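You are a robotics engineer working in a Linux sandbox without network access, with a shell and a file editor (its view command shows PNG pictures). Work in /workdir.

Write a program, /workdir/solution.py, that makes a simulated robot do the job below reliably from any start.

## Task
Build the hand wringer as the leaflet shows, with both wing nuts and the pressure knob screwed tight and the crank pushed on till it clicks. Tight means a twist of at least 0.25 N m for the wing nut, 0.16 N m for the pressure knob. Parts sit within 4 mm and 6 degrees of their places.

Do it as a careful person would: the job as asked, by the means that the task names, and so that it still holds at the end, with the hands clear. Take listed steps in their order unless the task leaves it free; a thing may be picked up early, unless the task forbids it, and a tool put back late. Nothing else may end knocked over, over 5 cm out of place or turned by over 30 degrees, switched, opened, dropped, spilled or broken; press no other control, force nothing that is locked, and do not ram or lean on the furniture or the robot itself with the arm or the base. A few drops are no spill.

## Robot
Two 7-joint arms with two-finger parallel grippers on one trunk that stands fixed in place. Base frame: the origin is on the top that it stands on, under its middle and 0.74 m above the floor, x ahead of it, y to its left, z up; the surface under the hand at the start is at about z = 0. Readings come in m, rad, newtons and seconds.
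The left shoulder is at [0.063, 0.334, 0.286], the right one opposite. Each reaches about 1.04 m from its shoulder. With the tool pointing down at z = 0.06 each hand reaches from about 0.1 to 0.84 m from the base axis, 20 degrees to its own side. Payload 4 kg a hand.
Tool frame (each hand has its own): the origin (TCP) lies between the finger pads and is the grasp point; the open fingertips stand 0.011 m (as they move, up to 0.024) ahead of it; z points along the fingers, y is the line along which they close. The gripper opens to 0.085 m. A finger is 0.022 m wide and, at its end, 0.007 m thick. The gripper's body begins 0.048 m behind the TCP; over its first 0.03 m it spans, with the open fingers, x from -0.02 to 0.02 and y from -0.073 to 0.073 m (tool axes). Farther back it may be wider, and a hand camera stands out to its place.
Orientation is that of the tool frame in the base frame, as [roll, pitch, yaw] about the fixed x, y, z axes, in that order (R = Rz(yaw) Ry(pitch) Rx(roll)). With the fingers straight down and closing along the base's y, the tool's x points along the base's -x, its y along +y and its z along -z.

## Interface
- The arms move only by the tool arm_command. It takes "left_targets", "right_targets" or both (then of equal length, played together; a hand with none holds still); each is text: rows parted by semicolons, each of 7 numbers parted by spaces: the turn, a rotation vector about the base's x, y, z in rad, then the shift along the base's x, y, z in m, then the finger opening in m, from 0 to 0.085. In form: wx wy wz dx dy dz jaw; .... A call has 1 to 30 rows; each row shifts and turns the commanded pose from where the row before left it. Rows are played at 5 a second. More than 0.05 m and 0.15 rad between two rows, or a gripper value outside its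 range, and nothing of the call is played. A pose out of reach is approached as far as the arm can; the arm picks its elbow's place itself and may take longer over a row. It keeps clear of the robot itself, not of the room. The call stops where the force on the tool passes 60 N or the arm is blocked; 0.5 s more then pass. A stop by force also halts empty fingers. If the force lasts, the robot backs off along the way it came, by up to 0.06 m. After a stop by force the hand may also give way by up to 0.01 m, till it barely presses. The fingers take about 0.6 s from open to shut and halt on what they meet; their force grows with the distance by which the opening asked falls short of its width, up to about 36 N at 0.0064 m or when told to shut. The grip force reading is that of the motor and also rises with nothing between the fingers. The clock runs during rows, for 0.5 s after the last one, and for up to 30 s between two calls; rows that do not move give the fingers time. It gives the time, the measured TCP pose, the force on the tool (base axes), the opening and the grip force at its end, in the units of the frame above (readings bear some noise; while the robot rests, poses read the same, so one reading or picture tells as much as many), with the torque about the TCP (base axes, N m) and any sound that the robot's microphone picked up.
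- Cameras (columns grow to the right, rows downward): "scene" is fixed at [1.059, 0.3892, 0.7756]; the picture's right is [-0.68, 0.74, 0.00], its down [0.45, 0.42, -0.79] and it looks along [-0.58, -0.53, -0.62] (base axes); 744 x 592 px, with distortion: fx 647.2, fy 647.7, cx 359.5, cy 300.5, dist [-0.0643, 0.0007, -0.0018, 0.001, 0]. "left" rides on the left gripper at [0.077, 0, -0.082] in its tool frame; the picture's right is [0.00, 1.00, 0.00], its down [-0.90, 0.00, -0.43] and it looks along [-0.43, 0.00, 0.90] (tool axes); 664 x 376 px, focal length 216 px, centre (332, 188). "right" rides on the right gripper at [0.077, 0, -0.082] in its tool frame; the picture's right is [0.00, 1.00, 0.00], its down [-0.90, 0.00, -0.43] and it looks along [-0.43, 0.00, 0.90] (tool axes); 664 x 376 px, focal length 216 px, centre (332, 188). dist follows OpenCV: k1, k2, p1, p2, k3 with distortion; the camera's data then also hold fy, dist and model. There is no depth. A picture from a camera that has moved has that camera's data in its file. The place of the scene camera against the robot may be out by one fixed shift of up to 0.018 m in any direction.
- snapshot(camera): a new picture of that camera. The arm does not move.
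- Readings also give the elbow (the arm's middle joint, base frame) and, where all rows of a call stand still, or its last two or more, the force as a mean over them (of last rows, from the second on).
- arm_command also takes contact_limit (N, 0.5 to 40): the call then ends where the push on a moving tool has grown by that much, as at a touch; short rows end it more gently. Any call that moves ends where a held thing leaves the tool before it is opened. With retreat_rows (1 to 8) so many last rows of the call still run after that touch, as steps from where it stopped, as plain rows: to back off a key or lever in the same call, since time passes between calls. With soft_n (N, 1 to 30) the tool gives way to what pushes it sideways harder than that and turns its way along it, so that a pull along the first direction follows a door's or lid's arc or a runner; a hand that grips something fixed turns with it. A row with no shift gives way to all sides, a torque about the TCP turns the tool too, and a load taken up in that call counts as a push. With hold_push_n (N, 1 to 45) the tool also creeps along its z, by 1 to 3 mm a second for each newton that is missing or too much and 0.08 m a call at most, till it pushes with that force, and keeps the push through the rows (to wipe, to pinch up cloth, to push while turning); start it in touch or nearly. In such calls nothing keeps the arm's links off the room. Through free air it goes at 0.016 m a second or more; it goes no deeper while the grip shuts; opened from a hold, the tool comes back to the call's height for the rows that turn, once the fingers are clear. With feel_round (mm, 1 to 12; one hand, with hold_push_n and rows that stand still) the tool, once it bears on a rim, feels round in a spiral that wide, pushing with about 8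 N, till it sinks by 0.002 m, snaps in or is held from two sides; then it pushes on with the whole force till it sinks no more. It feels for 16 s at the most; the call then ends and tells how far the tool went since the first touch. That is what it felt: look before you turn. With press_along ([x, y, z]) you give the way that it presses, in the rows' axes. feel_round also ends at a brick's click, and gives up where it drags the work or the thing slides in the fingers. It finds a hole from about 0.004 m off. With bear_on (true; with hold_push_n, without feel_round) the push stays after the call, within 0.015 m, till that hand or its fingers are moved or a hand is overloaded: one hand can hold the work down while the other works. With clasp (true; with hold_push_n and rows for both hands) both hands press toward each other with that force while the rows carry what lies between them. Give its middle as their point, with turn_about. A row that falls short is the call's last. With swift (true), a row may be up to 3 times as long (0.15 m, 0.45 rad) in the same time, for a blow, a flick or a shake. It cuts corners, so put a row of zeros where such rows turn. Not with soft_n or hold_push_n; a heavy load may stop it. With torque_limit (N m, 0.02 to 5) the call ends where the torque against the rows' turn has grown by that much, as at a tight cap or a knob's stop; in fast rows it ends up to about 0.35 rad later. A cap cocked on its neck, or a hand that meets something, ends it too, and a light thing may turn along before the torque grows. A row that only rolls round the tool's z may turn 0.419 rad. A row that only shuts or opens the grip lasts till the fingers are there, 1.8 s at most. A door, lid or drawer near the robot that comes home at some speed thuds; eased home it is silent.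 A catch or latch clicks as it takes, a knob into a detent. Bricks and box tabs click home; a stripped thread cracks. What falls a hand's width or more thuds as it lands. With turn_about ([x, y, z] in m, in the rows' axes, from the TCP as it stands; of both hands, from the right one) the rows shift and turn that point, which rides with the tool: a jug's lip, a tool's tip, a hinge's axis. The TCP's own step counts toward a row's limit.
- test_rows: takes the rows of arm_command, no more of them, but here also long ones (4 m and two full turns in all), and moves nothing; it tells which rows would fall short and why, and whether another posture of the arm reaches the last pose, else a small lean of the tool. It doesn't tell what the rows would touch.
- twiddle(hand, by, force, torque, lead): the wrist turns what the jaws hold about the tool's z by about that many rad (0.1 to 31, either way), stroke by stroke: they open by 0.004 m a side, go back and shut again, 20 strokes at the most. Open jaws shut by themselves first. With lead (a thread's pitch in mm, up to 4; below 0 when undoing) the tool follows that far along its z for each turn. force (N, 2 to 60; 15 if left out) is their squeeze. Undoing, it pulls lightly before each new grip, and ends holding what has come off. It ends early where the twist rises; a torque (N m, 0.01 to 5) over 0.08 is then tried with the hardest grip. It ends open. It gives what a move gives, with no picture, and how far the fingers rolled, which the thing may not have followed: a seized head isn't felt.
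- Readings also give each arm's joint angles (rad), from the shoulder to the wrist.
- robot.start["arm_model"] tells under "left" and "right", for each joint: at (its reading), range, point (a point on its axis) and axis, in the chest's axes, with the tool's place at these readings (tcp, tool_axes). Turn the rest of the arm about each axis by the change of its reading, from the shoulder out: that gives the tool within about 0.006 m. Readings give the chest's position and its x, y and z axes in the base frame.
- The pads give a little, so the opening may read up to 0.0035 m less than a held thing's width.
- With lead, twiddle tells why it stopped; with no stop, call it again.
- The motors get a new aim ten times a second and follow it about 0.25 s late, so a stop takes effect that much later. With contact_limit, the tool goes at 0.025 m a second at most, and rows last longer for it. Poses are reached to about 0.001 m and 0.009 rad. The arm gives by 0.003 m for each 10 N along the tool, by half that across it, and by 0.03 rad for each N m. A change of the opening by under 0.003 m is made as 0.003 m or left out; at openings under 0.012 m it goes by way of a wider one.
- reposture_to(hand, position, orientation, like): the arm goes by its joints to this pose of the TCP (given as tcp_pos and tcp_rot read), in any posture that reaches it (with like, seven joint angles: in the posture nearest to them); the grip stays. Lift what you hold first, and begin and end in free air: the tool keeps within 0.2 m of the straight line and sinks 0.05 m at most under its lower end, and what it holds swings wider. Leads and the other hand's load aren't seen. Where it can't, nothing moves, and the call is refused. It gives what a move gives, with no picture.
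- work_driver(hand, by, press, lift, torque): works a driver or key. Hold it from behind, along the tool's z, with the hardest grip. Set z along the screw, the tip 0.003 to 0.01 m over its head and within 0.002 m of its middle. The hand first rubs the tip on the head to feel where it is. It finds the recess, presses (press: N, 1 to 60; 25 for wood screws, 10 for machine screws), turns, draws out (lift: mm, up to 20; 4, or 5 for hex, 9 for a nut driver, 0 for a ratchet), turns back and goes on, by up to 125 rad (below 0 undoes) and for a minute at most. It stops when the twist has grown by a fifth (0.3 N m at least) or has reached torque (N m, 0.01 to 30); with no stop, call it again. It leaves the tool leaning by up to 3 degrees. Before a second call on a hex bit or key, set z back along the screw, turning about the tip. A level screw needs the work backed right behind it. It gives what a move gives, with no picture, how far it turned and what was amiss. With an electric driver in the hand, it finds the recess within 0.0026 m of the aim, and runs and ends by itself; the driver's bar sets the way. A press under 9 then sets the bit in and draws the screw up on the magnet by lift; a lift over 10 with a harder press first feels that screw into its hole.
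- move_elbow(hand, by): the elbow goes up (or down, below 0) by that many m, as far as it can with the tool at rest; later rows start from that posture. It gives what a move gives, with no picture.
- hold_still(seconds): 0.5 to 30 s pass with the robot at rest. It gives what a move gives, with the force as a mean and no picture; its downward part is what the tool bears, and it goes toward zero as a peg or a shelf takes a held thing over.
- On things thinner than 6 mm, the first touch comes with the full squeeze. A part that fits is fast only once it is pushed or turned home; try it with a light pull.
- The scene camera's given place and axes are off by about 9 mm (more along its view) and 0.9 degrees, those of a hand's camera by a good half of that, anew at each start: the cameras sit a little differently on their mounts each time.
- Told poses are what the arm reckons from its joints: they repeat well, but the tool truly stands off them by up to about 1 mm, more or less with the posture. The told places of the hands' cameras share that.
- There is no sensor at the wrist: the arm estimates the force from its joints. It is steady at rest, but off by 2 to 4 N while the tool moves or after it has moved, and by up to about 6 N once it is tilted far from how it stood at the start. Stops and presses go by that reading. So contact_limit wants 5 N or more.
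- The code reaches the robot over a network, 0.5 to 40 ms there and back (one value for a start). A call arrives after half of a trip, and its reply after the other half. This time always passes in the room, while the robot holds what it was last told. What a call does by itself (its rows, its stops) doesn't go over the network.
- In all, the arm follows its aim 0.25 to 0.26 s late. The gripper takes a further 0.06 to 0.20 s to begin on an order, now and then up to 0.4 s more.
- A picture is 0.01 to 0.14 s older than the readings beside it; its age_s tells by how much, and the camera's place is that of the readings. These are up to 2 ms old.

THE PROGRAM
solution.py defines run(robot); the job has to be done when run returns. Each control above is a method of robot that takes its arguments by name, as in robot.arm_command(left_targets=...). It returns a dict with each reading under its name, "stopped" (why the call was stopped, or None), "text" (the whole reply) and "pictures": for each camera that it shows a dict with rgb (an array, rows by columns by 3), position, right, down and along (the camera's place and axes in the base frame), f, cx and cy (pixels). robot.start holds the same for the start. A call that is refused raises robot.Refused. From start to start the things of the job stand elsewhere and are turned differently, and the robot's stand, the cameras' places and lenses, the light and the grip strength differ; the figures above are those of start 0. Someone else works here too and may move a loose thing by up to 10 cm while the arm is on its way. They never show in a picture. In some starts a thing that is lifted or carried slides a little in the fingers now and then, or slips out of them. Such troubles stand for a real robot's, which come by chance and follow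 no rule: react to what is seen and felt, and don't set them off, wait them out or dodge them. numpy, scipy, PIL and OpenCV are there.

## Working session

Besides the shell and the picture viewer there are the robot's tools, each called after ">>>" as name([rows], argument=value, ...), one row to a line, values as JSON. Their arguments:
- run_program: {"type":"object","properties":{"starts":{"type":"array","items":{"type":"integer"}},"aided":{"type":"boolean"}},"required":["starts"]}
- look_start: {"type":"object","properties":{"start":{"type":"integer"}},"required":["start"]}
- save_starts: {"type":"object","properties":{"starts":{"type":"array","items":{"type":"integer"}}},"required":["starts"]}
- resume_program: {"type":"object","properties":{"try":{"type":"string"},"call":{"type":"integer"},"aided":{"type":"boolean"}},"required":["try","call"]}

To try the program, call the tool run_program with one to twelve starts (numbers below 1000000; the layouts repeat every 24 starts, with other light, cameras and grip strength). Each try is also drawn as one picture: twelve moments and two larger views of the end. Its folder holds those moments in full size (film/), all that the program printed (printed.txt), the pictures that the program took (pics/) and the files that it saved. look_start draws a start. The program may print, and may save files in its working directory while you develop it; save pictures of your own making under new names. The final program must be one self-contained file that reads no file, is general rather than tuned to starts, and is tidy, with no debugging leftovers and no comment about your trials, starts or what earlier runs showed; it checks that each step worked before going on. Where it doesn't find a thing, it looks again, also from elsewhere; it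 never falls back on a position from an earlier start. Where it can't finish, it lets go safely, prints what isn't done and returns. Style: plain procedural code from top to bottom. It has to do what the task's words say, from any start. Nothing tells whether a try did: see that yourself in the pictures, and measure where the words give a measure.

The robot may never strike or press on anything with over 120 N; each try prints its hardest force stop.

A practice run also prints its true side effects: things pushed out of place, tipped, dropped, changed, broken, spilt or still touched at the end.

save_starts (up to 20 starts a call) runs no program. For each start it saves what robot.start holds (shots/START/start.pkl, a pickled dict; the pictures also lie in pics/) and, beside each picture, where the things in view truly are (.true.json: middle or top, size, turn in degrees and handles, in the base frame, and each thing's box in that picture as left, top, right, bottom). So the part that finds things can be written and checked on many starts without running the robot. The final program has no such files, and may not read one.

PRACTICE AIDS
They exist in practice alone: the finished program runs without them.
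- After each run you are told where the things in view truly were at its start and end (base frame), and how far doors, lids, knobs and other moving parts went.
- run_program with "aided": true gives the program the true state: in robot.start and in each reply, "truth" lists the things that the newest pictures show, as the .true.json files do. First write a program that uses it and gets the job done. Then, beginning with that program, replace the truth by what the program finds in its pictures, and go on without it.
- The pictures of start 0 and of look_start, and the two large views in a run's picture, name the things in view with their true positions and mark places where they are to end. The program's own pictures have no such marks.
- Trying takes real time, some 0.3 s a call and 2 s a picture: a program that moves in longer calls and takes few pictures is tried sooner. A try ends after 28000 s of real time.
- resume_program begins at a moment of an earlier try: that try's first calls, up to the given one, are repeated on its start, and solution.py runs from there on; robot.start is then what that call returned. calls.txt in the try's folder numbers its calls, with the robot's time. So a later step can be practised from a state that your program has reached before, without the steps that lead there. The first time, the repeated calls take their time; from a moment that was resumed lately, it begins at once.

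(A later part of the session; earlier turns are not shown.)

```bash
cd /workdir; cat src/a_head.py
```

```text
"""Builds the hand wringer in the order of its leaflet.

Every part has a model made of convex pieces. The hand cameras are calibrated on the wringer's frame, parts are
found by matching their models to the pictures, and grips are chosen by checking reach and room with the same models.
Lengths are in metres, but in the tables of shapes, which are in millimetres. Poses are 4 x 4 matrices.
The wringer's own axes: x to the front (feed board), y along the rollers to the crank, z up.
"""
import functools
import itertools

import cv2
import numpy as np
from scipy.optimize import least_squares
from scipy.spatial import ConvexHull
from scipy.spatial.distance import cdist
from scipy.spatial.transform import Rotation

MM = 0.001
X, Y, Z = np.eye(3)
HANDS = ("right", "left")
STATE = {}


# ---------------------------------------------------------------- poses

def unit(v):
    return np.asarray(v, float) / np.linalg.norm(v, axis=-1, keepdims=True)


def pose(place=(0, 0, 0), axes=np.eye(3)):
    T = np.eye(4)
    T[:3, :3], T[:3, 3] = axes, place
    return T


def shift(x=0.0, y=0.0, z=0.0):
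    return pose((x, y, z))


def nudge(v):
    """The pose made of a shift v[:3] and a rotation vector v[3:]."""
    return pose(v[:3], cv2.Rodrigues(np.array(v[3:], float))[0])


def turn(axis, degrees):
    return nudge([0, 0, 0, *np.radians(degrees) * unit(axis)])


def turn_onto(a, b):
    """The shortest turn that brings direction a onto direction b."""
    return pose(axes=Rotation.align_vectors([b], [a])[0].as_matrix())


def about(point, motion):
    """A motion carried out about a point instead of the origin."""
    return pose(point) @ motion @ pose(-np.asarray(point))


def inv(T):
    return pose(-T[:3, :3].T @ T[:3, 3], T[:3, :3].T)


def apply(T, points):
    return np.asarray(points) @ T[:3, :3].T + T[:3, 3]


def rotvec(T):
    return Rotation.from_matrix(T[:3, :3]).as_rotvec()


def distance(A, B):
    return np.linalg.norm(A[:3, 3] - B[:3, 3])


def angle(A, B):
    return np.degrees(np.arccos(np.clip((np.sum(A[:3, :3] * B[:3, :3]) - 1) / 2, -1, 1)))


def between(u, v):
    return np.degrees(np.arccos(np.clip(np.dot(u, v), -1, 1)))


def blend(A, B, share):
    return nudge(share * np.r_[B[:3, 3] - A[:3, 3], 0, 0, 0]) @ about(
        A[:3, 3], nudge(share * np.r_[0, 0, 0, rotvec(B @ inv(A))])) @ A


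DOWN = turn(Y, 180)


# ---------------------------------------------------------------- shapes

def box(x0, x1, y0, y1, z0, z1):
    return np.array(list(itertools.product((x0, x1), (y0, y1), (z0, z1))), float)


def prism(outline, y0, y1):
    """An outline in x and z, drawn out along y."""
    return np.array([(x, y, z) for x, z in outline for y in (y0, y1)], float)


def lathe(profile, x=0.0, y=0.0, sides=20):
    """A profile of (radius, z), turned about an upright axis through x, y."""
    a = np.arange(sides) * 2 * np.pi / sides
    return np.array([(x + r * c, y + r * s, z) for r, z in profile for c, s in zip(np.cos(a), np.sin(a))])


def along_y(points):
    return points[:, [0, 2, 1]]


def make_shape(pieces, holes=(), spacing=2.0):
    """Faces and edge samples of (colour, points) pieces; holes are the (middle, normal, radius) of rims on them."""
    planes, corners, rows = [], [], []
    for number, (_, points) in enumerate(pieces):
        hull = ConvexHull(points)
        planes.append(hull.equations[np.unique(hull.equations.round(4), axis=0, return_index=True)[1]])
        corners.append(points[hull.vertices] * MM)
        for face, neighbours in enumerate(hull.neighbors):
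            for k, other in enumerate(neighbours):
                n1, n2 = hull.equations[face, :3], hull.equations[other, :3]
                if other > face and n1 @ n2 < 0.99995:
                    a, b = points[np.delete(hull.simplices[face], k)]
                    length = np.linalg.norm(b - a)
                    count = max(1, round(length / spacing))
                    rows += [(*a + (b - a) * (i + 0.5) / count, *(b - a) / length, *n1, *n2, length / count, number)
                             for i in range(count)]
    rows = np.array(rows)
    seam = np.zeros(len(rows), bool)
    for a, b in ((rows[:, 6:9], rows[:, 9:12]), (rows[:, 9:12], rows[:, 6:9])):
        onward = rows[:, :3] + 0.1 * unit(b - a * np.sum(a * b, 1, keepdims=True)) - 0.02 * a
        for number, faces in enumerate(planes):
            seam |= ((onward @ faces[:, :3].T + faces[:, 3]).max(1) < 0) & (rows[:, 13] != number)
    rows = list(rows[~seam])
    for middle, normal, radius in holes:
        u = unit(np.cross(normal, (0.6, 0.8, 0.1)))
        v = np.cross(normal, u)
        for c, s in ((np.cos(a), np.sin(a)) for a in np.arange(16) * np.pi / 8):
            rows.append((*middle + radius * (c * u + s * v), *c * v - s * u, *normal, *normal, radius * np.pi / 8, -1))
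    rows = np.array(rows)
    every = np.vstack(corners)
    return {"at": rows[:, :3] * MM, "tangent": rows[:, 3:6], "n1": rows[:, 6:9], "n2": rows[:, 9:12],
            "length": rows[:, 12] * MM, "sharp": (np.sum(rows[:, 6:9] * rows[:, 9:12], 1) < 0.85) | (rows[:, 13] < 0),
            "piece": rows[:, 13].astype(int), "planes": [faces * (1, 1, 1, MM) for faces in planes],
            "corners": corners, "colours": [colour for colour, _ in pieces], "points": every,
            "bounds": np.array([(c.min(0), c.max(0)) for c in corners]),
            "box": box(*np.c_[every.min(0), every.max(0)].ravel()), "middle": (every.min(0) + every.max(0)) / 2,
            "radius": np.linalg.norm(np.ptp(every, axis=0)) / 2,
            "holes": [(np.array(middle) * MM, normal, radius * MM) for middle, normal, radius in holes]}


def frame_shape():
    pillar = np.vstack([box(6.8, 29, 103.1, 121.1, 55.6, 159.5), box(8.8, 27, 105.1, 119.1, 159.5, 164.7)])
    post = [("green", prism([(-44.5, 15), (44.5, 15), (29, 55.6), (-29, 55.6)], 103.1, 121.1)),
            ("green", pillar), ("green", pillar * (-1, 1, 1)),
            ("green", prism([(29, 51.5), (75.7, 73.8), (75.7, 80.7), (29, 80.7)], 103.1, 121.1)),
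            ("steel", lathe([(4, 80.7), (4, 92.4), (2.5, 95.8)], 56, 112, 12))]
    pieces = [("brown", box(-59.5, 84.5, -137.2, 137.2, 0, 15.1))]
    for side in (1, -1):
        pieces += [(colour, points * (1, side, 1)) for colour, points in post]
        pieces += [("steel", lathe([(4, 164.7), (4, 191.5), (3, 193.7)], -19 * side, 112 * side, 12)),
                   ("brown", box(30.3 * side, 34.6 * side, -70.2, 70.2, 15.1, 19.3))]
    return make_shape(pieces, spacing=3)


def bearing_shape(colour, notch_up):
    cheek = prism([(6.3, 0), (18.5, 0), (18.5, 26), (8.8, 26), (6.3, 21.7)], 9.9, 14.8)
    pieces = [box(-6.3, 6.3, -14.8, 14.8, 0, 14.5)] + [cheek * (x, y, 1) for x in (1, -1) for y in (1, -1)]
    return make_shape([(colour, p if notch_up else p * (1, 1, -1) + (0, 0, 26)) for p in pieces], spacing=1.5)


def roller_shape(colour, with_crank_end):
    pieces = [(colour, lathe([(18, -93), (20, -91), (20, 91), (18, 93)], sides=28)),
              ("steel", lathe([(11, -95.5), (11, 95.5)])),
              ("steel", lathe([(6, -130), (6, 163 if with_crank_end else 130)]))]
    if with_crank_end:
        pieces.append(("steel", lathe([(10, 142), (10, 148)])))
    return make_shape([(c, along_y(p)) for c, p in pieces], spacing=4)


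def spring_shape():
    bow = [(y, 15.6 * (1 - (y / 101) ** 2)) for y in np.linspace(-101, 101, 10)]
    pieces = [np.array([(x, y, z + up) for x in (-12, 12) for y, z in bow[i:i + 2] for up in (0, 3.8)])
              for i in range(9)]
    pieces += [box(-5.7, 5.7, 101 * side, 124 * side, 0, 3.8) for side in (1, -1)]
    return make_shape([("slate", p) for p in pieces], spacing=3)


def pan_shape():
    rim = [(x * (23.8 + 5 * np.cos(a)), y * (94.8 + 5 * np.sin(a)), z) for x in (1, -1) for y in (1, -1)
           for a in np.linspace(0, np.pi / 2, 3) for z in (0, 21.7)]
    return make_shape([("steel", np.array(rim))], spacing=3)


WING = prism([(7.5, 1.5), (9.5, 1.5), (19, 14.3), (18, 21.2), (12, 21.2), (7.1, 11.3)], -2, 2)
SHAPES = {
    "frame": frame_shape(),
    "leaflet": make_shape([("paper", prism([(0, 0), (-150, 260), (-150, 0)], -217.5, 217.5))], spacing=8),
    "roller rest": make_shape([("wood", box(-75, 75, -72, 72, 0, 16))], spacing=5),
    "column": make_shape([("paper", lathe([(45, 0), (45, 330)], sides=12))], spacing=10),
    "mast": make_shape([("steel", lathe([(42, 0), (70, 100)])), ("slate", box(-18, 18, -18, 18, 100, 800))], (), 10),
    "drip pan": pan_shape(),
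    "lower bearing": bearing_shape("black", True),
    "upper bearing": bearing_shape("red", False),
    "lower roller": roller_shape("cream", True),
    "upper roller": roller_shape("blue", False),
    "leaf spring": spring_shape(),
    "top bar": make_shape([("green", box(-28, 28, -128, 128, 0, 12)), ("brass", lathe([(13, 12), (13, 20)]))],
                          [((-19, 112, 12), Z, 5), ((19, -112, 12), Z, 5), ((0, 0, 20), Z, 4.8)], 3),
    "washer": make_shape([("steel", lathe([(11.1, 0), (11.1, 2.5)]))], [((0, 0, 2.5), Z, 4.5)], 1.5),
    "wing nut": make_shape([("brass", lathe([(9, 0), (9, 11.3)])), ("brass", WING), ("brass", WING * (-1, 1, 1))],
                           [((0, 0, 11.3), Z, 4.2), ((0, 0, 0), -Z, 4.2)], 1.5),
    "pressure knob": make_shape([("steel", lathe([(3, 0), (4, 2), (4, 25.3)], sides=12)),
                                 ("black", lathe([(8, 25.3), (8, 35)])),
                                 ("black", lathe([(17, 35), (17, 48), (14, 50)]))], spacing=1.5),
    "feed board": make_shape([("wood", box(-22, 22, -128, 128, 0, 10.7))],
                             [((0, 112, 10.7), Z, 5), ((0, -112, 10.7), Z, 5)], 3),
    "crank": make_shape([("green", along_y(lathe([(12.5, 0), (12.5, 19), (10.5, 21)]))),
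                         ("green", box(-6.3, 6.3, 0.6, 6.8, -61.5, -10)),
                         ("wood", along_y(lathe([(6, 6.8), (9.5, 31), (9.2, 62), (5.5, 68)], 0, -55)))],
                        [((0, 0, 0), -Y, 7.5)], 1.5),
    "rack": make_shape([("wood", box(-29, 29, -89.3, 89.3, 0, 6.3)), ("wood", lathe([(11, 6.3), (11, 34.4)], 0, 58.1)),
                        ("wood", box(-21.4, 21.4, -65.9, -58.7, 6.3, 15.7)),
                        ("wood", box(-21.4, 21.4, -11.6, -4.4, 6.3, 15.7))], [((0, 58.1, 34.4), Z, 4.9)]),
}
# The ways each kind can lie: which of its own directions points down, and the turn after which it looks the same.
BEARING_RESTS = [(-Z, 180), (Z, 180), (X, 360), (Y, 360)]
RESTS = {
    "frame": [(-Z, 360)], "leaflet": [(-Z, 180)], "rack": [(-Z, 360)], "drip pan": [(-Z, 180)], "feed board": [(-Z, 180)],
    "lower bearing": BEARING_RESTS, "upper bearing": BEARING_RESTS, "washer": [(-Z, 1)],
    "lower roller": [(-Z, 360)], "upper roller": [(-Z, 180)], "top bar": [(-Z, 180)],
    "leaf spring": [(-Z, 180), (X, 360)],
    "wing nut": [(-Z, 180), (Z, 180), (unit((0, 1, 0.1)), 360)],
    "pressure knob": [(X, 360), (Z, 1), (unit((1, 0, -0.39)), 360)],
    "crank": [(X, 360), (-X, 360), (-Y, 360)],
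}
# The height at which a kind's outline is sought when it lies on the top.
LEVELS = {"frame": 0.015, "leaflet": 0.0, "rack": 0.006, "drip pan": 0.018, "feed board": 0.01, "lower bearing": 0.015,
          "upper bearing": 0.015, "washer": 0.018, "lower roller": 0.026, "upper roller": 0.026, "top bar": 0.011,
          "leaf spring": 0.012, "wing nut": 0.01, "pressure knob": 0.02, "crank": 0.013}
# The heights at which the rack and the roller rest hold their parts.
FLOORS = {"washer": 0.0157, "lower roller": 0.006, "upper roller": 0.006}


def fingertip(opening):
    """How far the fingertips stand ahead of the TCP: they swing forward as they close."""
    return np.sqrt(0.0575 ** 2 - (opening / 2 - 0.0055) ** 2) - 0.033


@functools.cache
def hand_shape(opening_mm, count):
    """So many pieces of the hand, in its tool frame: first the fingers, then the palm, the camera and the wrist."""
    half, tip = opening_mm / 2, fingertip(opening_mm * MM) / MM
    pad = box(-11, 11, half, half + 7, tip - 37.5, tip)
    back = box(-11, 11, half + 3, half + 13, tip - 39, tip - 6)
    elbow = -68 - 0.25 * opening_mm
    outer = np.vstack([box(-13.5, 13.5, half + 1, half + 22, tip - 45, tip - 38),
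                       box(-13.5, 13.5, half + 20, half + 32, tip - 56, tip - 46),
                       box(-13.5, 13.5, 52, 64 + opening_mm / 12, elbow - 10, elbow + 3)])
    inner = np.vstack([box(-19.5, 19.5, half + 1, half + 13, tip - 52, tip - 41), box(-19.5, 19.5, 6, 20, -92, -82)])
    pieces = [p * (1, side, 1) for p in (pad, back, outer, inner) for side in (1, -1)]
    pieces += [np.vstack([box(-15, 15, -20, 20, -50, -47), box(-19, 19, -42, 42, -90, -70)]),
               lathe([(34, -88), (38, -100), (38, -160)], sides=10), box(-56, -30, -20, 20, -128, -75),
               prism([(62, -86), (84, -76), (98, -105), (40, -130), (36, -115)], -22, 22),
               lathe([(47, -160), (47, -330)], sides=10), box(40, 88, -46, 46, -208, -158)]
    return make_shape([("hand", p) for p in pieces[:count]], spacing=5)


def hand_model(opening, whole=True):
    return hand_shape(round(min(max(float(opening), 0), 0.085) / MM), 14 if whole else 9)


def depth_in(shape, points, reach):
    """The least distance of the points from the shape (below zero inside it), or reach if they are all farther."""
    points = np.ascontiguousarray(points.T)
    low, high = shape["bounds"].transpose(1, 0, 2)[..., None] + np.array([-1, 1]).reshape(2, 1, 1, 1) * max(reach, 0)
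    points = points[:, np.all((points > low.min(0)) & (points < high.max(0)), 0)]
    near = np.all((points > low) & (points < high), 1)
    for piece in np.flatnonzero(near.any(1)):
        faces = shape["planes"][piece]
        reach = min(reach, (faces[:, :3] @ points[:, near[piece]] + faces[:, 3:]).max(0).min())
    return reach


def clearance(a, A, b, B, reach=0.02):
    """The room between two shapes at the poses A and B, up to reach."""
    if np.linalg.norm(apply(A, a["middle"]) - apply(B, b["middle"])) > a["radius"] + b["radius"] + reach:
        return reach
    a_in_b = inv(B) @ A
    return depth_in(a, apply(inv(a_in_b), b["at"]), depth_in(b, apply(a_in_b, a["at"]), reach))


def hidden(shape, points, eye):
    """Which of the points the shape hides from the eye, all in the shape's frame."""
    out = np.zeros(len(points), bool)
    for faces in shape["planes"]:
        start = points @ faces[:, :3].T + faces[:, 3] + 0.05 * MM
        rate = faces[:, :3] @ eye + faces[:, 3] + 0.05 * MM - start
        crossing = -start / np.where(np.abs(rate) < 1e-12, 1e-12, rate)
        out |= np.where(rate < 0, crossing, 0).max(1).clip(0) < np.where(rate >= 0, crossing, 1).min(1).clip(None, 1)
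    return out


def lowest(shape, T):
    return apply(T, shape["points"])[:, 2].min()
```

```bash
cd /workdir; cat src/c_sight.py
```

```text
# ---------------------------------------------------------------- pictures

CAMERA = shift(0.077, 0, -0.0815) @ turn(Y, -25.5) @ turn(Z, 90)
# Means and spreads of log(red / green), log(blue / green) and log(green), each less that of the wooden top.
TONES = {
    "wood": ((0.0, 0.0, -0.05), (0.065, 0.07, 0.35)),
    "green": ((-0.46, 0.08, -0.75), (0.14, 0.09, 0.33)),
    "red": ((0.72, 0.07, -1.05), (0.18, 0.12, 0.42)),
    "black": ((-0.07, 0.18, -1.2), (0.08, 0.13, 0.38)),
    "brown": ((0.15, 0.08, -0.72), (0.07, 0.09, 0.3)),
    "brass": ((0.07, -0.42, -0.65), (0.12, 0.22, 0.5)),
    "slate": ((-0.21, 0.35, -0.95), (0.08, 0.11, 0.33)),
    "steel": ((-0.14, 0.26, -0.2), (0.07, 0.1, 0.42)),
    "blue": ((-0.3, 0.44, -0.5), (0.07, 0.08, 0.35)),
    "cream": ((-0.09, 0.15, 0.0), (0.04, 0.05, 0.33)),
    "paper": ((-0.14, 0.26, 0.2), (0.06, 0.09, 0.3)),
}


def read_picture(hand, shot):
    u, _, vt = np.linalg.svd(np.array([shot["right"], shot["down"], shot["along"]]).T)
    rgb = shot["rgb"].astype(np.float32)
    red, green, blue = cv2.split(np.log(rgb + 10))
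    tones = cv2.merge([red - green, blue - green, green])
    coarse = cv2.blur(tones, (3, 3))[::4, ::4].reshape(-1, 3)
    wood = coarse[(coarse[:, 0] > 0) & (coarse[:, 0] < 0.4) & (coarse[:, 1] < -0.15) & (coarse[:, 2] > 4.6)]
    arm = STATE[hand]
    if len(wood) > 0.1 * len(coarse) or "wood" not in arm:
        arm["wood"] = np.median(wood if len(wood) else coarse, axis=0)
    picture = {"hand": hand, "tool": pose(shot["position"] + arm["datum"], u @ vt) @ inv(CAMERA), "rgb": rgb,
               "tones": tones - arm["wood"],
               "lens": np.array([[shot["f"], 0, shot["cx"] - 0.5], [0, shot["f"], shot["cy"] - 0.5], [0, 0, 1]])}
    picture["hands"] = [(hand_model(reading(h, "grip_width"), h != hand), picture["tool"] if h == hand else tool(h))
                        for h in HANDS]
    return picture


def take_picture(hand):
    shot = order("snapshot", camera=hand)["pictures"][hand]
    picture = read_picture(hand, shot)
    keep_picture(hand, shot, picture)  # DEV
    arm = STATE[hand]
    change = 0.3 * (picture["tool"] - arm["aim"])[:3, 3]
    arm["bias"], arm["aim"] = arm["bias"] + change, pose(change) @ arm["aim"]
    return picture


def camera(picture):
    return picture["tool"] @ CAMERA @ STATE[picture["hand"]]["mount"]


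def pixels(picture, points):
    """Where points, given in the camera's frame, fall in the picture."""
    return (points / np.maximum(points[..., 2:], 0.005)) @ picture["lens"][:2].T


def fill(canvas, points, value):
    outline = cv2.convexHull(np.round(points.clip(-5000, 5000) * 16).astype(np.int32))
    cv2.fillConvexPoly(canvas, outline, value, shift=4)


def open_view(picture, blockers):
    """1 where neither a hand nor one of these things covers the top, else 0."""
    free = np.ones(picture["rgb"].shape[:2], np.float32)
    to_camera = inv(camera(picture))
    for shape, T in picture["hands"] + [(SHAPES[thing["kind"]], thing["at"]) for thing in blockers]:
        for corners in shape["corners"]:
            points = apply(to_camera @ T, corners)
            if points[:, 2].min() > 0.005:
                fill(free, pixels(picture, points), 0)
    return cv2.erode(free, np.ones((3, 3)))


# ---------------------------------------------------------------- matching shapes, seen from above

def colour_odds(tones):
    """For each colour, how well every cell's tones agree with it."""
    return {colour: (1 + cv2.transform(np.square((tones - np.float32(mean)) / np.float32(spread)), np.ones((1, 3))) / 5)
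            ** -4 / np.float32(np.prod(spread)) for colour, (mean, spread) in TONES.items()}


def colour_shares(tones, colours):
    """For each of these colours, how likely every cell is to show it."""
    odds = colour_odds(tones)
    rest = 0.25 * sum(odds.values()) + odds["wood"] + 0.01
    return {colour: odds[colour] / (0.75 * odds[colour] + rest - (colour == "wood") * odds["wood"]) for colour in colours}


def edge_field(image, faint):
    """Two maps that hold the edges' doubled angle; edges much stronger than faint count as one."""
    image = cv2.GaussianBlur(image, (0, 0), 0.7)
    gx, gy = (cv2.Sobel(image, cv2.CV_32F, *way, scale=0.125).reshape(*image.shape[:2], -1) for way in ((1, 0), (0, 1)))
    power = np.sum(gx * gx + gy * gy, 2) + faint ** 2
    return {"cos": np.sum(gx * gx - gy * gy, 2) / power, "sin": np.sum(2 * gx * gy, 2) / power}


def ground_maps(picture, free, middle, half, cell, colours):
    """Colours and edges of the picture, laid on the level square of 2 half + 1 cells about middle."""
    size = 2 * half + 1
    C = camera(picture)
    step = cell / 2
    low = np.asarray(middle) - (size - 0.5) * step * np.array([1, 1, 0])
    plane = np.array([[step, 0, low[0]], [0, step, low[1]], [0, 0, low[2]], [0, 0, 1]])
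    H = picture["lens"] @ inv(C)[:3] @ plane
    flat = cv2.warpPerspective(np.dstack([picture["tones"], free]), H, (2 * size, 2 * size),
                               flags=cv2.INTER_LINEAR | cv2.WARP_INVERSE_MAP)
    flat = cv2.resize(flat, (size, size), interpolation=cv2.INTER_AREA)
    cells = 2 * np.arange(size)
    ahead = H[2, 0] * cells + H[2, 1] * cells[:, None] + H[2, 2] > 0.02
    seen = cv2.erode(np.float32((flat[..., 3] > 0.99) & ahead), np.ones((3, 3)))
    tones = np.ascontiguousarray(flat[..., :3])
    maps = colour_shares(tones, colours) | edge_field(tones, 0.04)
    if colours == {"wood"}:
        disc = cv2.getStructuringElement(cv2.MORPH_ELLIPSE, (2 * round(0.007 / cell) + 1,) * 2)
        dark = cv2.morphologyEx(tones[..., 2], cv2.MORPH_BLACKHAT, disc)
        maps["spot"] = (2.5 * (dark - 1.5 * cv2.GaussianBlur(dark, (0, 0), 0.008 / cell))).clip(0, 1)
    return {name: np.float32(values * seen) for name, values in maps.items()}, seen


def stencil(shape, T, eye, middle, cell):
    """What the shape at T adds to the ground maps of a camera at eye, as weights about middle."""
    def cast(points):
        points = apply(T, points)
        return (eye + (points - eye) * (eye[2] - middle[2]) / (eye[2] - points[:, 2:]).clip(0.02) - middle)[:, :2] / cell

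    half = min(int(np.abs(cast(shape["points"])).max()) + 5, 150)
    names = list(dict.fromkeys(shape["colours"]))
    labels, sketch = np.zeros((2, 6 * half + 3, 6 * half + 3), np.uint8)
    local_eye = apply(inv(T), eye)
    for piece in np.argsort([-np.linalg.norm(corners.mean(0) - local_eye) for corners in shape["corners"]]):
        outline, name = 3 * (cast(shape["corners"][piece]) + half) + 1, shape["colours"][piece]
        fill(labels, outline, names.index(name) + 1)
        fill(sketch, outline, names.index(name) + 1 + int(piece) * (name == "wood"))
    spots = np.zeros((2 * half + 1,) * 2, np.float32)
    for place, normal, radius in shape["holes"]:
        if normal @ unit(local_eye - place) > 0.5:
            spot = cast(place[None])[0] + half
            cv2.circle(sketch, np.round(3 * spot + 1).astype(int), round(3 * radius / cell), 9, -1)
            cv2.circle(spots, np.round(spot).astype(int), 1, 1, -1)

    def shrink(canvas):
        return cv2.resize(np.float32(canvas), spots.shape, interpolation=cv2.INTER_AREA)

    masks = {name: shrink(labels == i + 1) for i, name in enumerate(names)}
    weights = edge_field(shrink(sketch), 0.2)
    total = np.hypot(weights["cos"], weights["sin"]).sum() + 1e-6
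    weights = {name: 1.5 * (values - cv2.GaussianBlur(values, (0, 0), 2.5)) / total for name, values in weights.items()}
    body = sum(masks.values())
    roots = {name: np.sqrt(mask.sum() + 1e-6) for name, mask in masks.items()}
    ring = cv2.dilate(body, np.ones((7, 7))) - cv2.dilate(body, np.ones((3, 3)))
    for name, mask in masks.items():
        share = roots[name] / sum(roots.values())
        weights[name] = share * (mask / roots[name] ** 2 - (name != "wood") * ring / (ring.sum() + 1e-6))
    if names == ["wood"]:
        weights["wood"] *= 0.5
        weights["spot"] = 0.5 * spots / (spots.sum() + 1e-6)
    return weights, body / (body.sum() + 1e-6)


def correlate(values, weights, reach):
    """The weighted sums of a map, for every shift of the weights by up to reach cells from its middle."""
    keep = reach + len(weights) // 2
    spare = len(values) // 2 - keep
    values = values[spare:spare + 2 * keep + 1, spare:spare + 2 * keep + 1] if spare >= 0 else np.pad(values, -spare)
    return cv2.matchTemplate(values, np.float32(weights), cv2.TM_CCORR)


def resting(kind, down, place, yaw):
    """The pose of a thing that lies with this direction of its own pointing down, its middle over place."""
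    shape = SHAPES[kind]
    T = turn(Z, yaw) @ (turn(X, 180) if down[2] == 1 else turn_onto(down, -Z)) @ pose(-shape["middle"])
    return shift(place[0], place[1], place[2] - lowest(shape, T)) @ T


def rest_poses(kind, place, floor, degrees):
    return [resting(kind, down, (place[0], place[1], floor), yaw) for down, period in RESTS[kind]
            for yaw in np.linspace(0, period, int(period / degrees) + 1, endpoint=False)]


def sweep(kind, pictures, middle, reach, blockers, count):
    """The likeliest places of a kind within reach of middle, judged from all the pictures laid over each other."""
    shape = SHAPES[kind]
    cell = 0.002 if shape["radius"] < 0.14 and reach < 0.3 else 0.003
    middle = np.array([middle[0], middle[1], LEVELS[kind]])
    cells = int(reach / cell)
    half = cells + int(shape["radius"] / cell) + 6
    grid = np.arange(-half, half + 1) * cell
    sums, total = {}, 1e-3
    for picture in pictures:
        maps, seen = ground_maps(picture, open_view(picture, blockers), middle, half, cell, set(shape["colours"]))
        x, y, z = camera(picture)[:3, 3] - middle
        weight = np.float32(seen * (z * z / ((grid - x) ** 2 + (grid[:, None] - y) ** 2 + z * z)) ** 3)
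        sums = {name: sums.get(name, 0) + values * weight for name, values in maps.items()}
        total = total + weight
    maps = {name: values / total for name, values in sums.items()}
    poses = rest_poses(kind, middle, 0, np.degrees(0.009 / shape["radius"]))
    best, which = np.full((2 * cells + 1,) * 2, -1.0, np.float32), np.zeros((2 * cells + 1,) * 2, int)
    for number, T in enumerate(poses):
        weights = stencil(shape, T, middle + 50 * Z, middle, cell)[0]
        score = sum(correlate(maps[name], values, cells) for name, values in weights.items())
        which[score > best] = number
        best = np.maximum(best, score)
    places = []
    for _ in range(count):
        row, column = np.unravel_index(best.argmax(), best.shape)
        places.append(shift((column - cells) * cell, (row - cells) * cell) @ poses[which[row, column]])
        log("  sweep", kind, "%.2f" % best.max(), apply(places[-1], shape["middle"]))  # DEV
        cv2.circle(best, (int(column), int(row)), int(0.025 / cell), -1, -1)
    return places


def match(kind, poses, pictures, blockers, reach):
    """Slides each of the poses over the pictures by up to reach; gives (score, pose) pairs, the best first."""
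    shape = SHAPES[kind]
    cell = float(np.clip(shape["radius"] / 40, 0.0012, 0.004))
    middle = apply(poses[0], shape["middle"])
    middle[2] = min(middle[2], LEVELS[kind]) if kind == "frame" else middle[2]
    cells = int(reach / cell)
    views = [(camera(picture)[:3, 3], *ground_maps(picture, open_view(picture, blockers), middle,
                                                   cells + int(1.7 * shape["radius"] / cell) + 8, cell,
                                                   set(shape["colours"]))) for picture in pictures]
    found = []
    for T in poses:
        score, cover = 0, 0
        for eye, maps, seen in views:
            weights, body = stencil(shape, T, eye, middle, cell)
            score = score + sum(correlate(maps[name], values, cells) for name, values in weights.items())
            cover = cover + correlate(seen, body, cells)
        score = score / np.maximum(cover, 0.6 * len(views))
        row, column = np.unravel_index(score.argmax(), score.shape)
        found.append((float(score.max()), shift((column - cells) * cell, (row - cells) * cell) @ T))
    return sorted(found, key=lambda pair: -pair[0])


# ---------------------------------------------------------------- fitting edges

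def visible_edges(picture, shape, T, C, blockers):
    """The edge samples of a shape at T that a camera at C sees."""
    eye = apply(inv(T), C[:3, 3])
    front = [np.sum((eye - shape["at"]) * shape[normal], 1) > 0 for normal in ("n1", "n2")]
    index = np.flatnonzero((front[0] != front[1]) | (front[0] & front[1] & shape["sharp"]))
    points = apply(inv(C) @ T, shape["at"][index])
    spot = pixels(picture, points)
    index = index[(points[:, 2] > 0.02) & np.all((spot > 4) & (spot < np.subtract(picture["rgb"].shape[1::-1], 5)), 1)]
    for other, B in [(shape, T), *blockers]:
        points, eye = apply(inv(B) @ T, shape["at"][index]), apply(inv(B), C[:3, 3])
        if len(index) and np.linalg.norm(np.cross(unit(points - eye), other["middle"] - eye), axis=1).min() < other["radius"]:
            index = index[~hidden(other, points, eye)]
    return index


def trace_edges(picture, shape, T, C, blockers, radius):
    """Seeks the picture's edge across each visible sample: gives samples, spots found, normals, weights, lengths."""
    index = visible_edges(picture, shape, T, C, blockers)
    if not len(index):
        return np.zeros((0, 3)), np.zeros((0, 2)), np.zeros((0, 2)), np.zeros(0), np.zeros(0)
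    points = shape["at"][index]
    spot = pixels(picture, apply(inv(C) @ T, points))
    along = pixels(picture, apply(inv(C) @ T, points + 1e-4 * shape["tangent"][index])) - spot
    length = np.minimum(np.linalg.norm(along, axis=1) * 1e4 * shape["length"][index], 4)
    along = unit(along + 1e-12)
    across = along[:, ::-1] * (-1, 1)
    steps = np.arange(-radius - 1, radius + 1.01, 0.5)
    profile = sum(cv2.remap(picture["rgb"], np.float32((spot + k * along)[:, None] + steps[:, None] * across[:, None]),
                            None, cv2.INTER_CUBIC, borderMode=cv2.BORDER_REPLICATE) for k in (-1, 0, 1)) / 3
    slope, steps = np.linalg.norm(profile[:, 2:] - profile[:, :-2], axis=2), steps[1:-1]
    inner = slope[:, 1:-1]
    merit = np.minimum(inner, 40) * np.exp(-0.5 * (steps[1:-1] / (0.6 * radius)) ** 2) * (
        (inner >= slope[:, 2:]) & (inner > slope[:, :-2]))
    peak, rows = merit.argmax(1) + 1, np.arange(len(index))
    before, top, after = slope[rows, peak - 1], slope[rows, peak], slope[rows, peak + 1]
    offset = steps[peak] + (0.25 * (before - after) / np.minimum(before - 2 * top + after, -1e-6)).clip(-0.5, 0.5)
    strength = ((top - 5) / 20).clip(0, 1) * (merit.max(1) > 0)
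    return points, spot + offset[:, None] * across, across, strength, length


def fit_edges(scene, spread, radii):
    """Finds the offsets, each expected within its spread, at which the shapes' edges lie on those of the pictures.

    scene(offsets) lists (picture, shape, its pose, the camera's pose, what may hide it). Gives the offsets, the share
    of the edges that were found, and the offsets' uncertainty.
    """
    spread = np.asarray(spread, float)
    x = np.zeros(len(spread))
    for radius in radii:
        traces = [trace_edges(*view, radius) for view in scene(x * spread)]

        def misses(values):
            return np.concatenate([np.sum((pixels(picture, apply(inv(C) @ T, points)) - spots) * across, 1)
                                   for (picture, _, T, C, _), (points, spots, across, _, _)
                                   in zip(scene(values * spread), traces)])

        strength, length = (np.concatenate([trace[k] for trace in traces]) for k in (3, 4))
        start = misses(x)
        slopes = np.array([(misses(x + 0.01 * e) - start) / 0.01 for e in np.eye(len(x))]).T
        change = np.zeros(len(x))
        for _ in range(6):
            weight = strength * length / 3 / (1 + ((start + slopes @ change) / (0.35 * radius)) ** 2) ** 2
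            weight = weight / (0.5 + 0.15 * radius) ** 2
            stiffness = slopes.T @ (slopes * weight[:, None]) + np.eye(len(x))
            change = -np.linalg.solve(stiffness, slopes.T @ (weight * start) + x)
        x = x + change
    found = np.sum(length * np.sqrt(strength) * np.exp(-0.5 * ((start + slopes @ change) / 0.6) ** 2))
    return x * spread, found / max(length.sum(), 30), np.sqrt(np.diag(np.linalg.inv(stiffness))) * spread


def scan_edges(shape, poses, views):
    """How well the edges that show at the first of the poses lie on those of the pictures at each of them."""
    scores = np.zeros(len(poses))
    for picture, C, hiding in views:
        index = visible_edges(picture, shape, poses[0], C, hiding)
        if len(index):
            moves = inv(C) @ np.array(poses)
            spots, ahead = (pixels(picture, points @ moves[:, :3, :3].transpose(0, 2, 1) + moves[:, None, :3, 3])
                            for points in (shape["at"][index], shape["at"][index] + 1e-4 * shape["tangent"][index]))
            along = ahead - spots
            length = np.minimum(np.linalg.norm(along[0], axis=1) * 1e4 * shape["length"][index], 4)
            doubled = 2 * np.arctan2(along[..., 0], -along[..., 1])
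            cos, sin = (cv2.remap(values, np.float32(spots), None, cv2.INTER_LINEAR)
                        for values in edge_field(picture["rgb"], 7).values())
            scores += (cos * np.cos(doubled) + sin * np.sin(doubled)) @ length
    return scores


def models(things):
    return [(SHAPES[thing["kind"]], thing["at"]) for thing in things]


def fit_pose(kind, T, pictures, blockers, spread=(0.004, 0.004, 0.004, 0.03, 0.03, 0.15), radii=(5, 3, 2, 1.5)):
    """Refines the pose of a thing at rest; gives the pose and the share of its edges that were found."""
    shape = SHAPES[kind]
    middle = apply(T, shape["middle"])

    def moved(offsets):
        return about(middle, nudge(offsets)) @ T

    views = [(picture, camera(picture), picture["hands"] + models(blockers)) for picture in pictures]
    offsets, share, _ = fit_edges(lambda x: [(p, shape, moved(x), C, hiding) for p, C, hiding in views], spread, radii)
    return moved(offsets), share


def calibrate(hand, pictures, rough):
    """Finds how the camera sits on the hand from pictures of the frame; gives the frame's pose for this hand and the
    share of its edges that were found."""
    shape = SHAPES["frame"]
    spread = np.array([0.006] * 3 + [0.012] * 3 + [0.01, 0.01, 0.0015, 0.002, 0.002, 0.05])
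    STATE[hand]["mount"] = np.eye(4)

    def scene(x):
        return [(p, shape, rough @ nudge(x[6:]), camera(p) @ nudge(x[:6]), p["hands"]) for p in pictures]

    def outline(picture, T, C):
        return pixels(picture, apply(inv(C) @ T, shape["corners"][0])).ravel()

    turned = [rough @ turn(Z, yaw) for yaw in range(-4, 5)]
    seen = [outline(p, match("frame", turned, [p], [], 0.05)[0][1], camera(p)) for p in pictures]
    start = spread * least_squares(lambda x: np.r_[x, *((outline(p, T, C) - there) / 3 for (p, _, T, C, _), there
                                                        in zip(scene(x * spread), seen))], 0 * spread, loss="soft_l1").x
    offsets, share, _ = fit_edges(lambda x: scene(start + x), spread, (8, 6, 5, 4, 3, 3, 2, 2, 1.5))
    offsets += start
    STATE[hand]["mount"] = nudge(offsets[:6])
    log("calibrated", hand, offsets[:3] / MM, offsets[3:6], offsets[6:9] / MM, offsets[9:], share)  # DEV
    return rough @ nudge(offsets[6:]), share
```

```bash
cd /workdir; cat src/e_plan.py
```

```text
# ---------------------------------------------------------------- choosing grips

def fan(centre, closing, width, pointing, angles, bites, cost=0.0, use="", gaps=(7, 3.5)):
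    """Grips that close on centre along one line, the fingers pointing as given and turned about it by the angles.

    A bite is how far the fingertips reach past centre, a gap how far each pad stands off before it closes.
    """
    grips = []
    for degrees, bite, gap, side in itertools.product(angles, bites, gaps, (1, -1)):
        z, y = apply(turn(closing, degrees), pointing), side * closing
        place = np.array(centre) * MM + z * (bite * MM - fingertip(width * MM))
        grips.append({"at": pose(place, np.array([np.cross(y, z), y, z]).T), "width": width * MM, "use": use,
                      "opening": (width + 2 * gap) * MM, "cost": cost + 0.3 * bites.index(bite) + 0.8 * gaps.index(gap)})
    return grips


def along_fans(offsets, height, width, bite, balance=0, use=""):
    """Grips across a long part, best near its point of balance."""
    return [grip for y in offsets for grip in fan((0, y, height), X, width, -Z, (0, -15, 15, -30, 30, -45, 45), (bite,),
                                                  abs(y - balance) / 40, use)]


@functools.cache
def grips_of(kind):
    around = range(0, 360, 45)
    if "bearing" in kind:
        grips = [grip for x in (0, 6, -6) for grip in fan((x, 0, 13), Y, 29.6, -Z, (*around, 20, -20), (1, 5), abs(x) / 60)]
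        grips += [grip for y in (9, -9) for grip in fan((0, y, 13), X, 37, -Z, around, (3,), 1.5, "carry")]
    elif "roller" in kind:
        grips = along_fans((0, 14, -14, 25, -25), 0, 40, 7, 8 * (kind == "lower roller"))
        grips += along_fans((50, -50), 0, 40, 7, use="carry")
    elif kind == "drip pan":
        grips = along_fans((14, -14, 25, -25, 55, -55), 15, 57.6, 6) + along_fans((82, -82), 15, 57.6, 6, use="carry")
    elif kind == "leaf spring":
        grips = along_fans((0, 20, -20), 17, 24, 8) + along_fans((50, -50, 75, -75), 10, 24, 7, use="carry")
    elif kind == "top bar":
        grips = along_fans((0, 30, -30), 6, 56, 4) + along_fans((55, -55, 80, -80), 6, 56, 4, use="carry")
    elif kind == "feed board":
        grips = along_fans((0, 50, -50, 80, -80, 105, -105), 5.3, 44, 3.5, use="carry")
        grips += [grip for y in (0, 35, -35, 65, -65)
                  for grip in fan((11, y, 5.35), Z, 10.7, -X, (0, 30, -30, 45, -45, 60, -60, 70, -70), (11,), gaps=(7,))]
    elif kind == "washer":
        grips = fan((0, 0, 1.25), Y, 22.2, -Z, (0,), (4.5,)) + fan((0, 0, 1.25), Y, 22.2, -Z, (0,), (0.8,), 5)
    elif kind == "wing nut":
        grips = fan((0, 0, 6), Y, 18, -Z, (0,), (3,), use="screw") + fan((0, 0, 6), Y, 18, -Z, around[1:], (3,), 0.5)
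        grips += fan((0, 0, 16.5), X, 37.5, -Z, around, (4,), 1) + fan((0, 0, 15), X, 38, -Z, (60, -60), (1,), 1)
    elif kind == "pressure knob":
        grips = fan((0, 0, 42), Y, 34, -Z, (0,), (9,), use="screw")
        grips += fan((0, 0, 42), Y, 34, -Z, (*around[1:], 58, -58, 72, -72), (5,), 0.5)
        grips += fan((0, 0, 12), Y, 8, -Z, (135, -135, 120, -120), (4,), 1, "carry")
    else:
        grips = fan((0, 20.3, 0), Z, 25, X, around, (7,)) + fan((0, 22, 0), Z, 25, X, (-18, -30, 198, 210), (7,), 0.2)
        grips += fan((0, 12, 0), X, 25, -Z, (*around, -25, -65), (6,))
        grips += [grip for closing, pointing in ((Z, X), (X, Z))
                  for grip in fan((0, 40, -55), closing, 19, pointing, around, (5,), 2, "carry")]
    return [grip for grip in grips if all(clearance(hand_model(opening), grip["at"], SHAPES[kind], np.eye(4), 0.002) > room
                                          for opening, room in ((grip["width"] + 0.003, 0.0003), (grip["opening"], 0.0015)))]


def rough_grips(thing):
    """Grips from all sides on a small part as it lies; it may turn in them, so they only serve to shift it."""
    shape, to_own = SHAPES[thing["kind"]], inv(thing["at"])
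    points, grips = apply(thing["at"], shape["at"]), []
    centres = [middle_of(thing)] + [apply(thing["at"], piece.mean(0)) for piece in shape["corners"] if thing["kind"] == "crank"]
    for centre, yaw in itertools.product(centres, range(0, 180, 15)):
        axes = pose(centre) @ turn(Z, yaw)
        x, y, z = apply(inv(axes), points).T
        y, z = y[np.abs(x) < 0.013], z[np.abs(x) < 0.013]
        if shape["radius"] < 0.06 and len(y) and np.ptp(y) < 0.066:
            middle = apply(to_own @ axes, (0, (y.min() + y.max()) / 2, (z.min() + z.max()) / 2)) / MM
            grips += fan(middle, (to_own @ axes)[:3, 1], np.ptp(y) / MM, -to_own[:3, 2], (0, 20, -20, 40, -40, 60, -60),
                         (3,), np.ptp(y) / 0.03, "rough", (6, 3.5))
    return grips


@functools.cache
def likenesses(kind):
    """The turns after which a part looks the same."""
    count = {"washer": 12, "pressure knob": 12, "lower roller": 1, "crank": 1}.get(kind, 2)
    rolls = sorted(range(-150, 181, 30), key=abs) if "roller" in kind else [0]
    return [turn(Y, roll) @ turn(Z, 360 * i / count) for roll in rolls for i in range(count)]


def place_at(T, rise=0.04, way=Z, short=0.0, use=None, others=None, on=()):
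    """A place for a part: its pose, the way out of it and how far, how far short of it the part may be let go, the
    grips that may be used, other poses that will do (each with its cost), and the things to measure against."""
    return {"poses": others or [(0.0, T)], "at": T, "rise": rise, "way": way, "short": short, "use": use, "on": on}


def fits(grip, T, place, things):
    """What it costs to hold a part at T with this grip, and how far short of T the hand has to stop; None if it can't."""
    hand, opened = T @ grip["at"], hand_model(grip["opening"])
    tilt = between(hand[:3, 2], -Z)
    if tilt > 92 or lowest(hand_model(grip["width"]), hand) < 0.0003 or lowest(opened, hand) < 0.0003:
        return None
    for short in np.arange(0, place["short"] + 1e-6, 0.002):
        end = pose(short * place["way"]) @ hand
        if not is_clear(opened, end, 0.0012, things):
            continue
        path = line(end, pose(place["rise"] * place["way"]) @ hand, 0.025) + line(end, end @ shift(z=-0.06), 0.025)
        if not all(is_clear(opened, B, 0.0012, things) for B in path):
            return None
        tight = sum(not is_clear(opened, end, margin, things) for margin in (0.003, 0.006))
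        return (tilt / 40) ** 2 + 0.5 * tight + 50 * short, short
    return None


def easiest(hand, q, strain):
    """What the easiest of these postures costs in which the links have room, and its joint angles."""
    best = (np.inf, None)
    for i in strain.argsort()[:12]:
        if 0.4 * strain[i] < best[0]:
            room = link_room(hand, q[i])
            cost = 0.4 * strain[i] + 0.5 * max(0, 0.7 - q[i, 3]) + 60 * max(0, 0.025 - room)
            best = (cost, q[i]) if room > 0 and cost < best[0] else best
    return best


def stances(kind, place, things, hands=HANDS, grips=None):
    """For each hand and grip, the cheapest way to hold a part at this place: {(hand, grip's id): stance}."""
    found = {}
    for grip in grips_of(kind) if grips is None else grips:
        if place["use"] is not None and grip["use"] != place["use"]:
            continue
        turns = [np.eye(4)] if grip["use"] == "rough" else likenesses(kind)
        for (extra, base), likeness in itertools.product(place["poses"], turns):
            T = base @ likeness
            end = T @ grip["at"]
            if end[2, 2] > 0.04:
                continue
            room = False
            for hand in hands:
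                best = found.get((hand, id(grip)), {"cost": np.inf})["cost"]
                if best < extra + (between(end[:3, 2], -Z) / 40) ** 2:
                    continue
                q, strain = postures(hand, end)
                ends = (end @ shift(z=-0.06), pose(place["rise"] * place["way"]) @ end)
                if not len(q) or not all(len(postures(hand, B)[0]) for B in ends):
                    continue
                room = fits(grip, T, place, things) if room is False else room
                effort, joints = easiest(hand, q, strain) if room else (None, None)
                if joints is not None:
                    cost = extra + room[0] + effort + 1.5 * sum(
                        one == hand and angle(B, end) < 25 and distance(B, end) < 0.03 for one, B in STATE["mishaps"])
                    if cost < best:
                        found[hand, id(grip)] = {"hand": hand, "grip": grip, "at": T, "cost": cost, "short": room[1],
                                                 "joints": joints, "place": place}
    return found


def shun(stance):
    """Makes stances like this one dearer, so that the next attempt differs."""
    STATE["mishaps"].append((stance["hand"], stance["at"] @ stance["grip"]["at"]))


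def cheapest_pair(starts, ends):
    """The cheapest grip that serves at both ends of a move, as (cost, stance at the start, stance at the end)."""
    pairs = [(starts[key]["cost"] + ends[key]["cost"] + ends[key]["grip"]["cost"] + 0.7 * (key[0] == "left"),
              starts[key], ends[key]) for key in starts if key in ends]
    return min(pairs, key=lambda pair: pair[0], default=None)


def on_top(points):
    """Which of the points are surely over the top, and not at the robot's feet."""
    feet = [thing["at"][:2, 3] for thing in all_of("column", "mast")]
    return (((points[:, :2] @ STATE["top"][:, :2].T + STATE["top"][:, 2]).max(1) < 0)
            & (cdist(points[:, :2], feet).min(1) > 0.13))


def free_places(thing, lying, away=False):
    """Poses with room on the top for a part that lies as in one of these: the handiest first, or those out of the way."""
    shape, things = SHAPES[thing["kind"]], loose_things([thing])
    spots = np.array(list(itertools.product(np.arange(0, 0.8, 0.02), np.arange(-0.9, 0.9, 0.02), [0])))
    spots = spots[on_top(spots)]
    to_frame, to_thing, *to_arms = cdist([all_of("frame")[0]["at"][:3, 3], middle_of(thing),
                                          *(STATE[hand]["shoulder"] * (1, 1, 0) for hand in HANDS)], spots)
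    cost = to_thing + 1.5 * to_frame + 5 * (0.3 - np.min(to_arms, 0)).clip(0) + 10 * away * (0.35 - to_frame).clip(0)
    for other in things:
        low, high = SHAPES[other["kind"]]["points"].min(0), SHAPES[other["kind"]]["points"].max(0)
        local = apply(inv(other["at"]), spots + 0.01 * Z)
        room = np.linalg.norm(local - local.clip(low, high), axis=1) - 0.03 * (high[2] > 0.1)
        cost += 30 * (min(shape["radius"], 0.05) + 0.04 - room).clip(0)
    for _ in range(10):
        spot = spots[cost.argmin()]
        cost[np.linalg.norm(spots - spot, axis=1) < 0.07] = np.inf
        for T, yaw in itertools.product(lying, (0, 45, -45, 90, -90, 135, -135, 180)):
            T = turn(Z, yaw) @ T
            T = pose(spot - apply(T, shape["middle"]) * (1, 1, 0) - lowest(shape, T) * Z) @ T
            if on_top(apply(T, shape["points"])).all() and is_clear(shape, T, 0.015, things):
                yield T


def grips_in(found):
    return list({id(stance["grip"]): stance["grip"] for stance in found.values()}.values())


def serves(kind, T, grips):
    """Whether one of these grips clears the top when the part lies on it as in T."""
    T = shift(z=-lowest(SHAPES[kind], T)) @ T
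    return any((T @ likeness @ grip["at"])[2, 2] < -0.45 and fits(grip, T @ likeness, place_at(T), [])
               for grip, likeness in itertools.product(grips, likenesses(kind)))


def plan_stopover(thing, starts, lying, grips, ends=None, passed=False, away=False):
    """A move to a free place on the top, where the part lies in one of these ways and can be taken with one of these
    grips, and brought to one of the ends if there are any; on the way it may be passed to the other hand."""
    kind, things, found = thing["kind"], loose_things([thing]), []
    for T in free_places(thing, [T for T in lying if not grips or serves(kind, T, grips)], away) if starts else ():
        place = place_at(T, short=0.004)
        here = stances(kind, place, things, HANDS, grips if passed else grips_in(starts))
        move = plan_handover(thing, starts, here) if passed else cheapest_pair(starts, here)
        then = move and (stances(kind, place, things, HANDS, grips) if grips else here)
        after = then and cheapest_pair(then, ends or then)
        if after:
            found.append((move[0] + after[0], *move[1:]))
        if len(found) > 3 or passed and here:
            break
    return min(found, key=lambda move: move[0], default=None)


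def meeting(thing, first, give, last, take):
    """The easiest pose in the air at which two hands hold a part with these grips, and their postures; or None."""
    options, things = [], loose_things([thing])
    bodies = [(hand_model(first["grip"]["opening"]), give), (hand_model(last["grip"]["opening"]), take),
              (SHAPES[thing["kind"]], np.eye(4))]
    for down, x, y, yaw in itertools.product((give[:3, 2], unit(give[:3, 2] + take[:3, 2] + 0.01 * give[:3, 0])),
                                             (0.3, 0.4, 0.5), (-0.15, 0, 0.15), range(0, 360, 30)):
        T = shift(x, y, 0.26) @ turn(Z, yaw) @ turn_onto(down, -Z)
        ways = [postures(stance["hand"], T @ grip @ shift(z=-back))
                for back in (0, 0.075) for stance, grip in ((first, give), (last, take))]
        if all(len(q) for q, _ in ways):
            options.append((sum(strain.min() for _, strain in ways) + 3 * (not on_top(T[None, :3, 3])[0]), T,
                            *(q[strain.argmin()] for q, strain in ways[:2])))
    for _, T, a, b in sorted(options, key=lambda option: option[0]):
        if (link_room(first["hand"], a, b) > 0 and link_room(last["hand"], b, a) > 0
                and all(is_clear(shape, T @ offset, 0.04, things) for shape, offset in bodies)):
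            return T, a, b
    return None


def plan_handover(thing, starts, ends):
    """A move on which one hand takes a part from the other: (cost, first stance, giving, taking, last stance)."""
    options = [(first["cost"] + first["grip"]["cost"] + last["cost"] + last["grip"]["cost"], first, last, likeness)
               for first, last in itertools.product(starts.values(), ends.values()) if first["hand"] != last["hand"]
               for likeness in likenesses(thing["kind"])[:14]]
    meetings, room = 0, min(0.012, SHAPES[thing["kind"]]["radius"] / 5)
    for cost, first, last, likeness in sorted(options, key=lambda option: option[0]):
        give, take = likeness @ first["grip"]["at"], last["grip"]["at"]
        giver, taker = hand_model(first["grip"]["opening"]), hand_model(last["grip"]["opening"])
        if distance(give, take) < 0.045 or distance(give @ shift(z=-0.12), take @ shift(z=-0.12)) < 0.15 or any(
                clearance(giver, give @ shift(z=-a), taker, take @ shift(z=-b), room) < room
                for a, b in ((0, 0), (0, 0.03), (0, 0.07), (0.03, 0), (0.07, 0))):
            continue
        found, meetings = meeting(thing, first, give, last, take), meetings + 1
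        if found:
            T, a, b = found
            return cost, first, {**first, "at": T @ likeness, "joints": a}, {**last, "at": T, "joints": b}, last
        if meetings > 30:
            break
    return None


def place_of(thing):
    return thing.get("place") or place_at(thing["at"])


def moves(thing, starts, ends):
    """Plans for a part's next move, the most direct first; None stands for each that can't be made."""
    kind = thing["kind"]
    if starts and ends:
        least = min(stance["cost"] for stance in ends.values())
        handy = {key: stance for key, stance in ends.items() if stance["cost"] < least + 5}
        yield cheapest_pair(starts, handy)
        if kind == "feed board" or "roller" in kind:
            yield plan_handover(thing, starts, handy)
        rests = [resting(kind, down, (0, 0, 0), 0) for down, _ in RESTS[kind]]
        onward = [T for T in rests if serves(kind, T, grips_in(handy))]
        rests = [T for T in rests if serves(kind, T, grips_in(starts))]
        yield plan_stopover(thing, starts, rests, grips_in(handy), handy)
        yield cheapest_pair(starts, ends)
        bridges = [grip for grip in grips_of(kind) if any(serves(kind, T, [grip]) for T in onward)]
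        yield bridges and plan_stopover(thing, starts, rests, bridges)
        yield plan_stopover(thing, starts, onward, bridges, passed=True)
    yield plan_stopover(thing, starts, [thing["at"]], [], away=not ends)
    rough = stances(kind, place_of(thing), loose_things([thing]), HANDS, rough_grips(thing))
    yield plan_stopover(thing, rough, [thing["at"]], [], away=not ends)


def plan_move(thing, goal):
    """The stances of a part's next move, toward its goal or else out of the way; None if there is no such move."""
    kind, things = thing["kind"], loose_things([thing])
    ends = stances(kind, goal, things) if goal else {}
    if goal and not ends:
        return None
    starts = stances(kind, place_of(thing), things)
    log("plan", kind, len(starts), len(ends))  # DEV
    return next((move[1:] for move in moves(thing, starts, ends) if move), None)


STEPS = [("drip pan", 0), ("lower bearing", -1), ("lower bearing", 1), ("lower roller", 0), ("upper roller", 0),
         ("upper bearing", -1), ("upper bearing", 1), ("leaf spring", 0), ("top bar", 0), ("washer", -1), ("washer", 1),
         ("wing nut", -1), ("wing nut", 1), ("pressure knob", 0), ("feed board", 0), ("crank", 0)]
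# Each kind's seat in the frame (x, y, z), the height from which it goes down, and how far it may slide by itself.
SEATS = {"drip pan": (0, 0, 15.1, 173, 0), "lower bearing": (0, 112.1, 55.6, 173, 40), "lower roller": (0, 0, 77.3, 182, 0),
         "upper roller": (0, 0, 117.2, 182, 0), "upper bearing": (0, 112.1, 111.8, 173, 24),
         "leaf spring": (0, 0, 137.8, 173, 0), "top bar": (0, 0, 164.7, 201, 0), "washer": (-19, 112, 176.7, 202, 8),
         "wing nut": (-19, 112, 179.2, 202, 0), "pressure knob": (0, 0, 161, 193, 0), "feed board": (56, 0, 80.7, 104, 0),
         "crank": None}
# How far above its seat a nut or knob may first meet its thread, and the twist up to which it is turned.
THREADS = {"wing nut": (0.0105, 0.55), "pressure knob": (0.012, 0.45)}


def goal_of(kind, side):
    """The place of a part in the wringer."""
    frame = all_of("frame")[0]
    if kind == "crank":
        roller = all_of("lower roller")[0]
        T = pose(apply(roller["at"], (0, 0.148, 0)), frame["at"][:3, :3])
        return place_at(T, 0.025, T[:3, 1], use="", on=[frame, roller],
                        others=[(0.5 * bool(a) + abs(a) / 90, T @ turn(Y, a)) for a in (0, 30, -30, 45, -45, 65, -65, 90, -90)])
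    x, y, z, top, short = np.array(SEATS[kind]) * MM
    T = frame["at"] @ shift(x * (side or 1), y * side, z)
    use = "screw" if kind in ("wing nut", "pressure knob") else ""
    on = [frame] + [bar for bar in all_of("top bar") if bar.get("fitted")]
    if kind == "pressure knob":
        T = T @ pose(apply(inv(frame["at"]), on[1]["at"][:3, 3]) * (1, 1, 0))
    return place_at(T, top - z, short=short, use=use, on=on)


def knob_socket():
    rack = all_of("rack")[0]
    return place_at(rack["at"] @ shift(0, 0.0581, 0.0105), 0.032, short=0.002, on=[rack])
```

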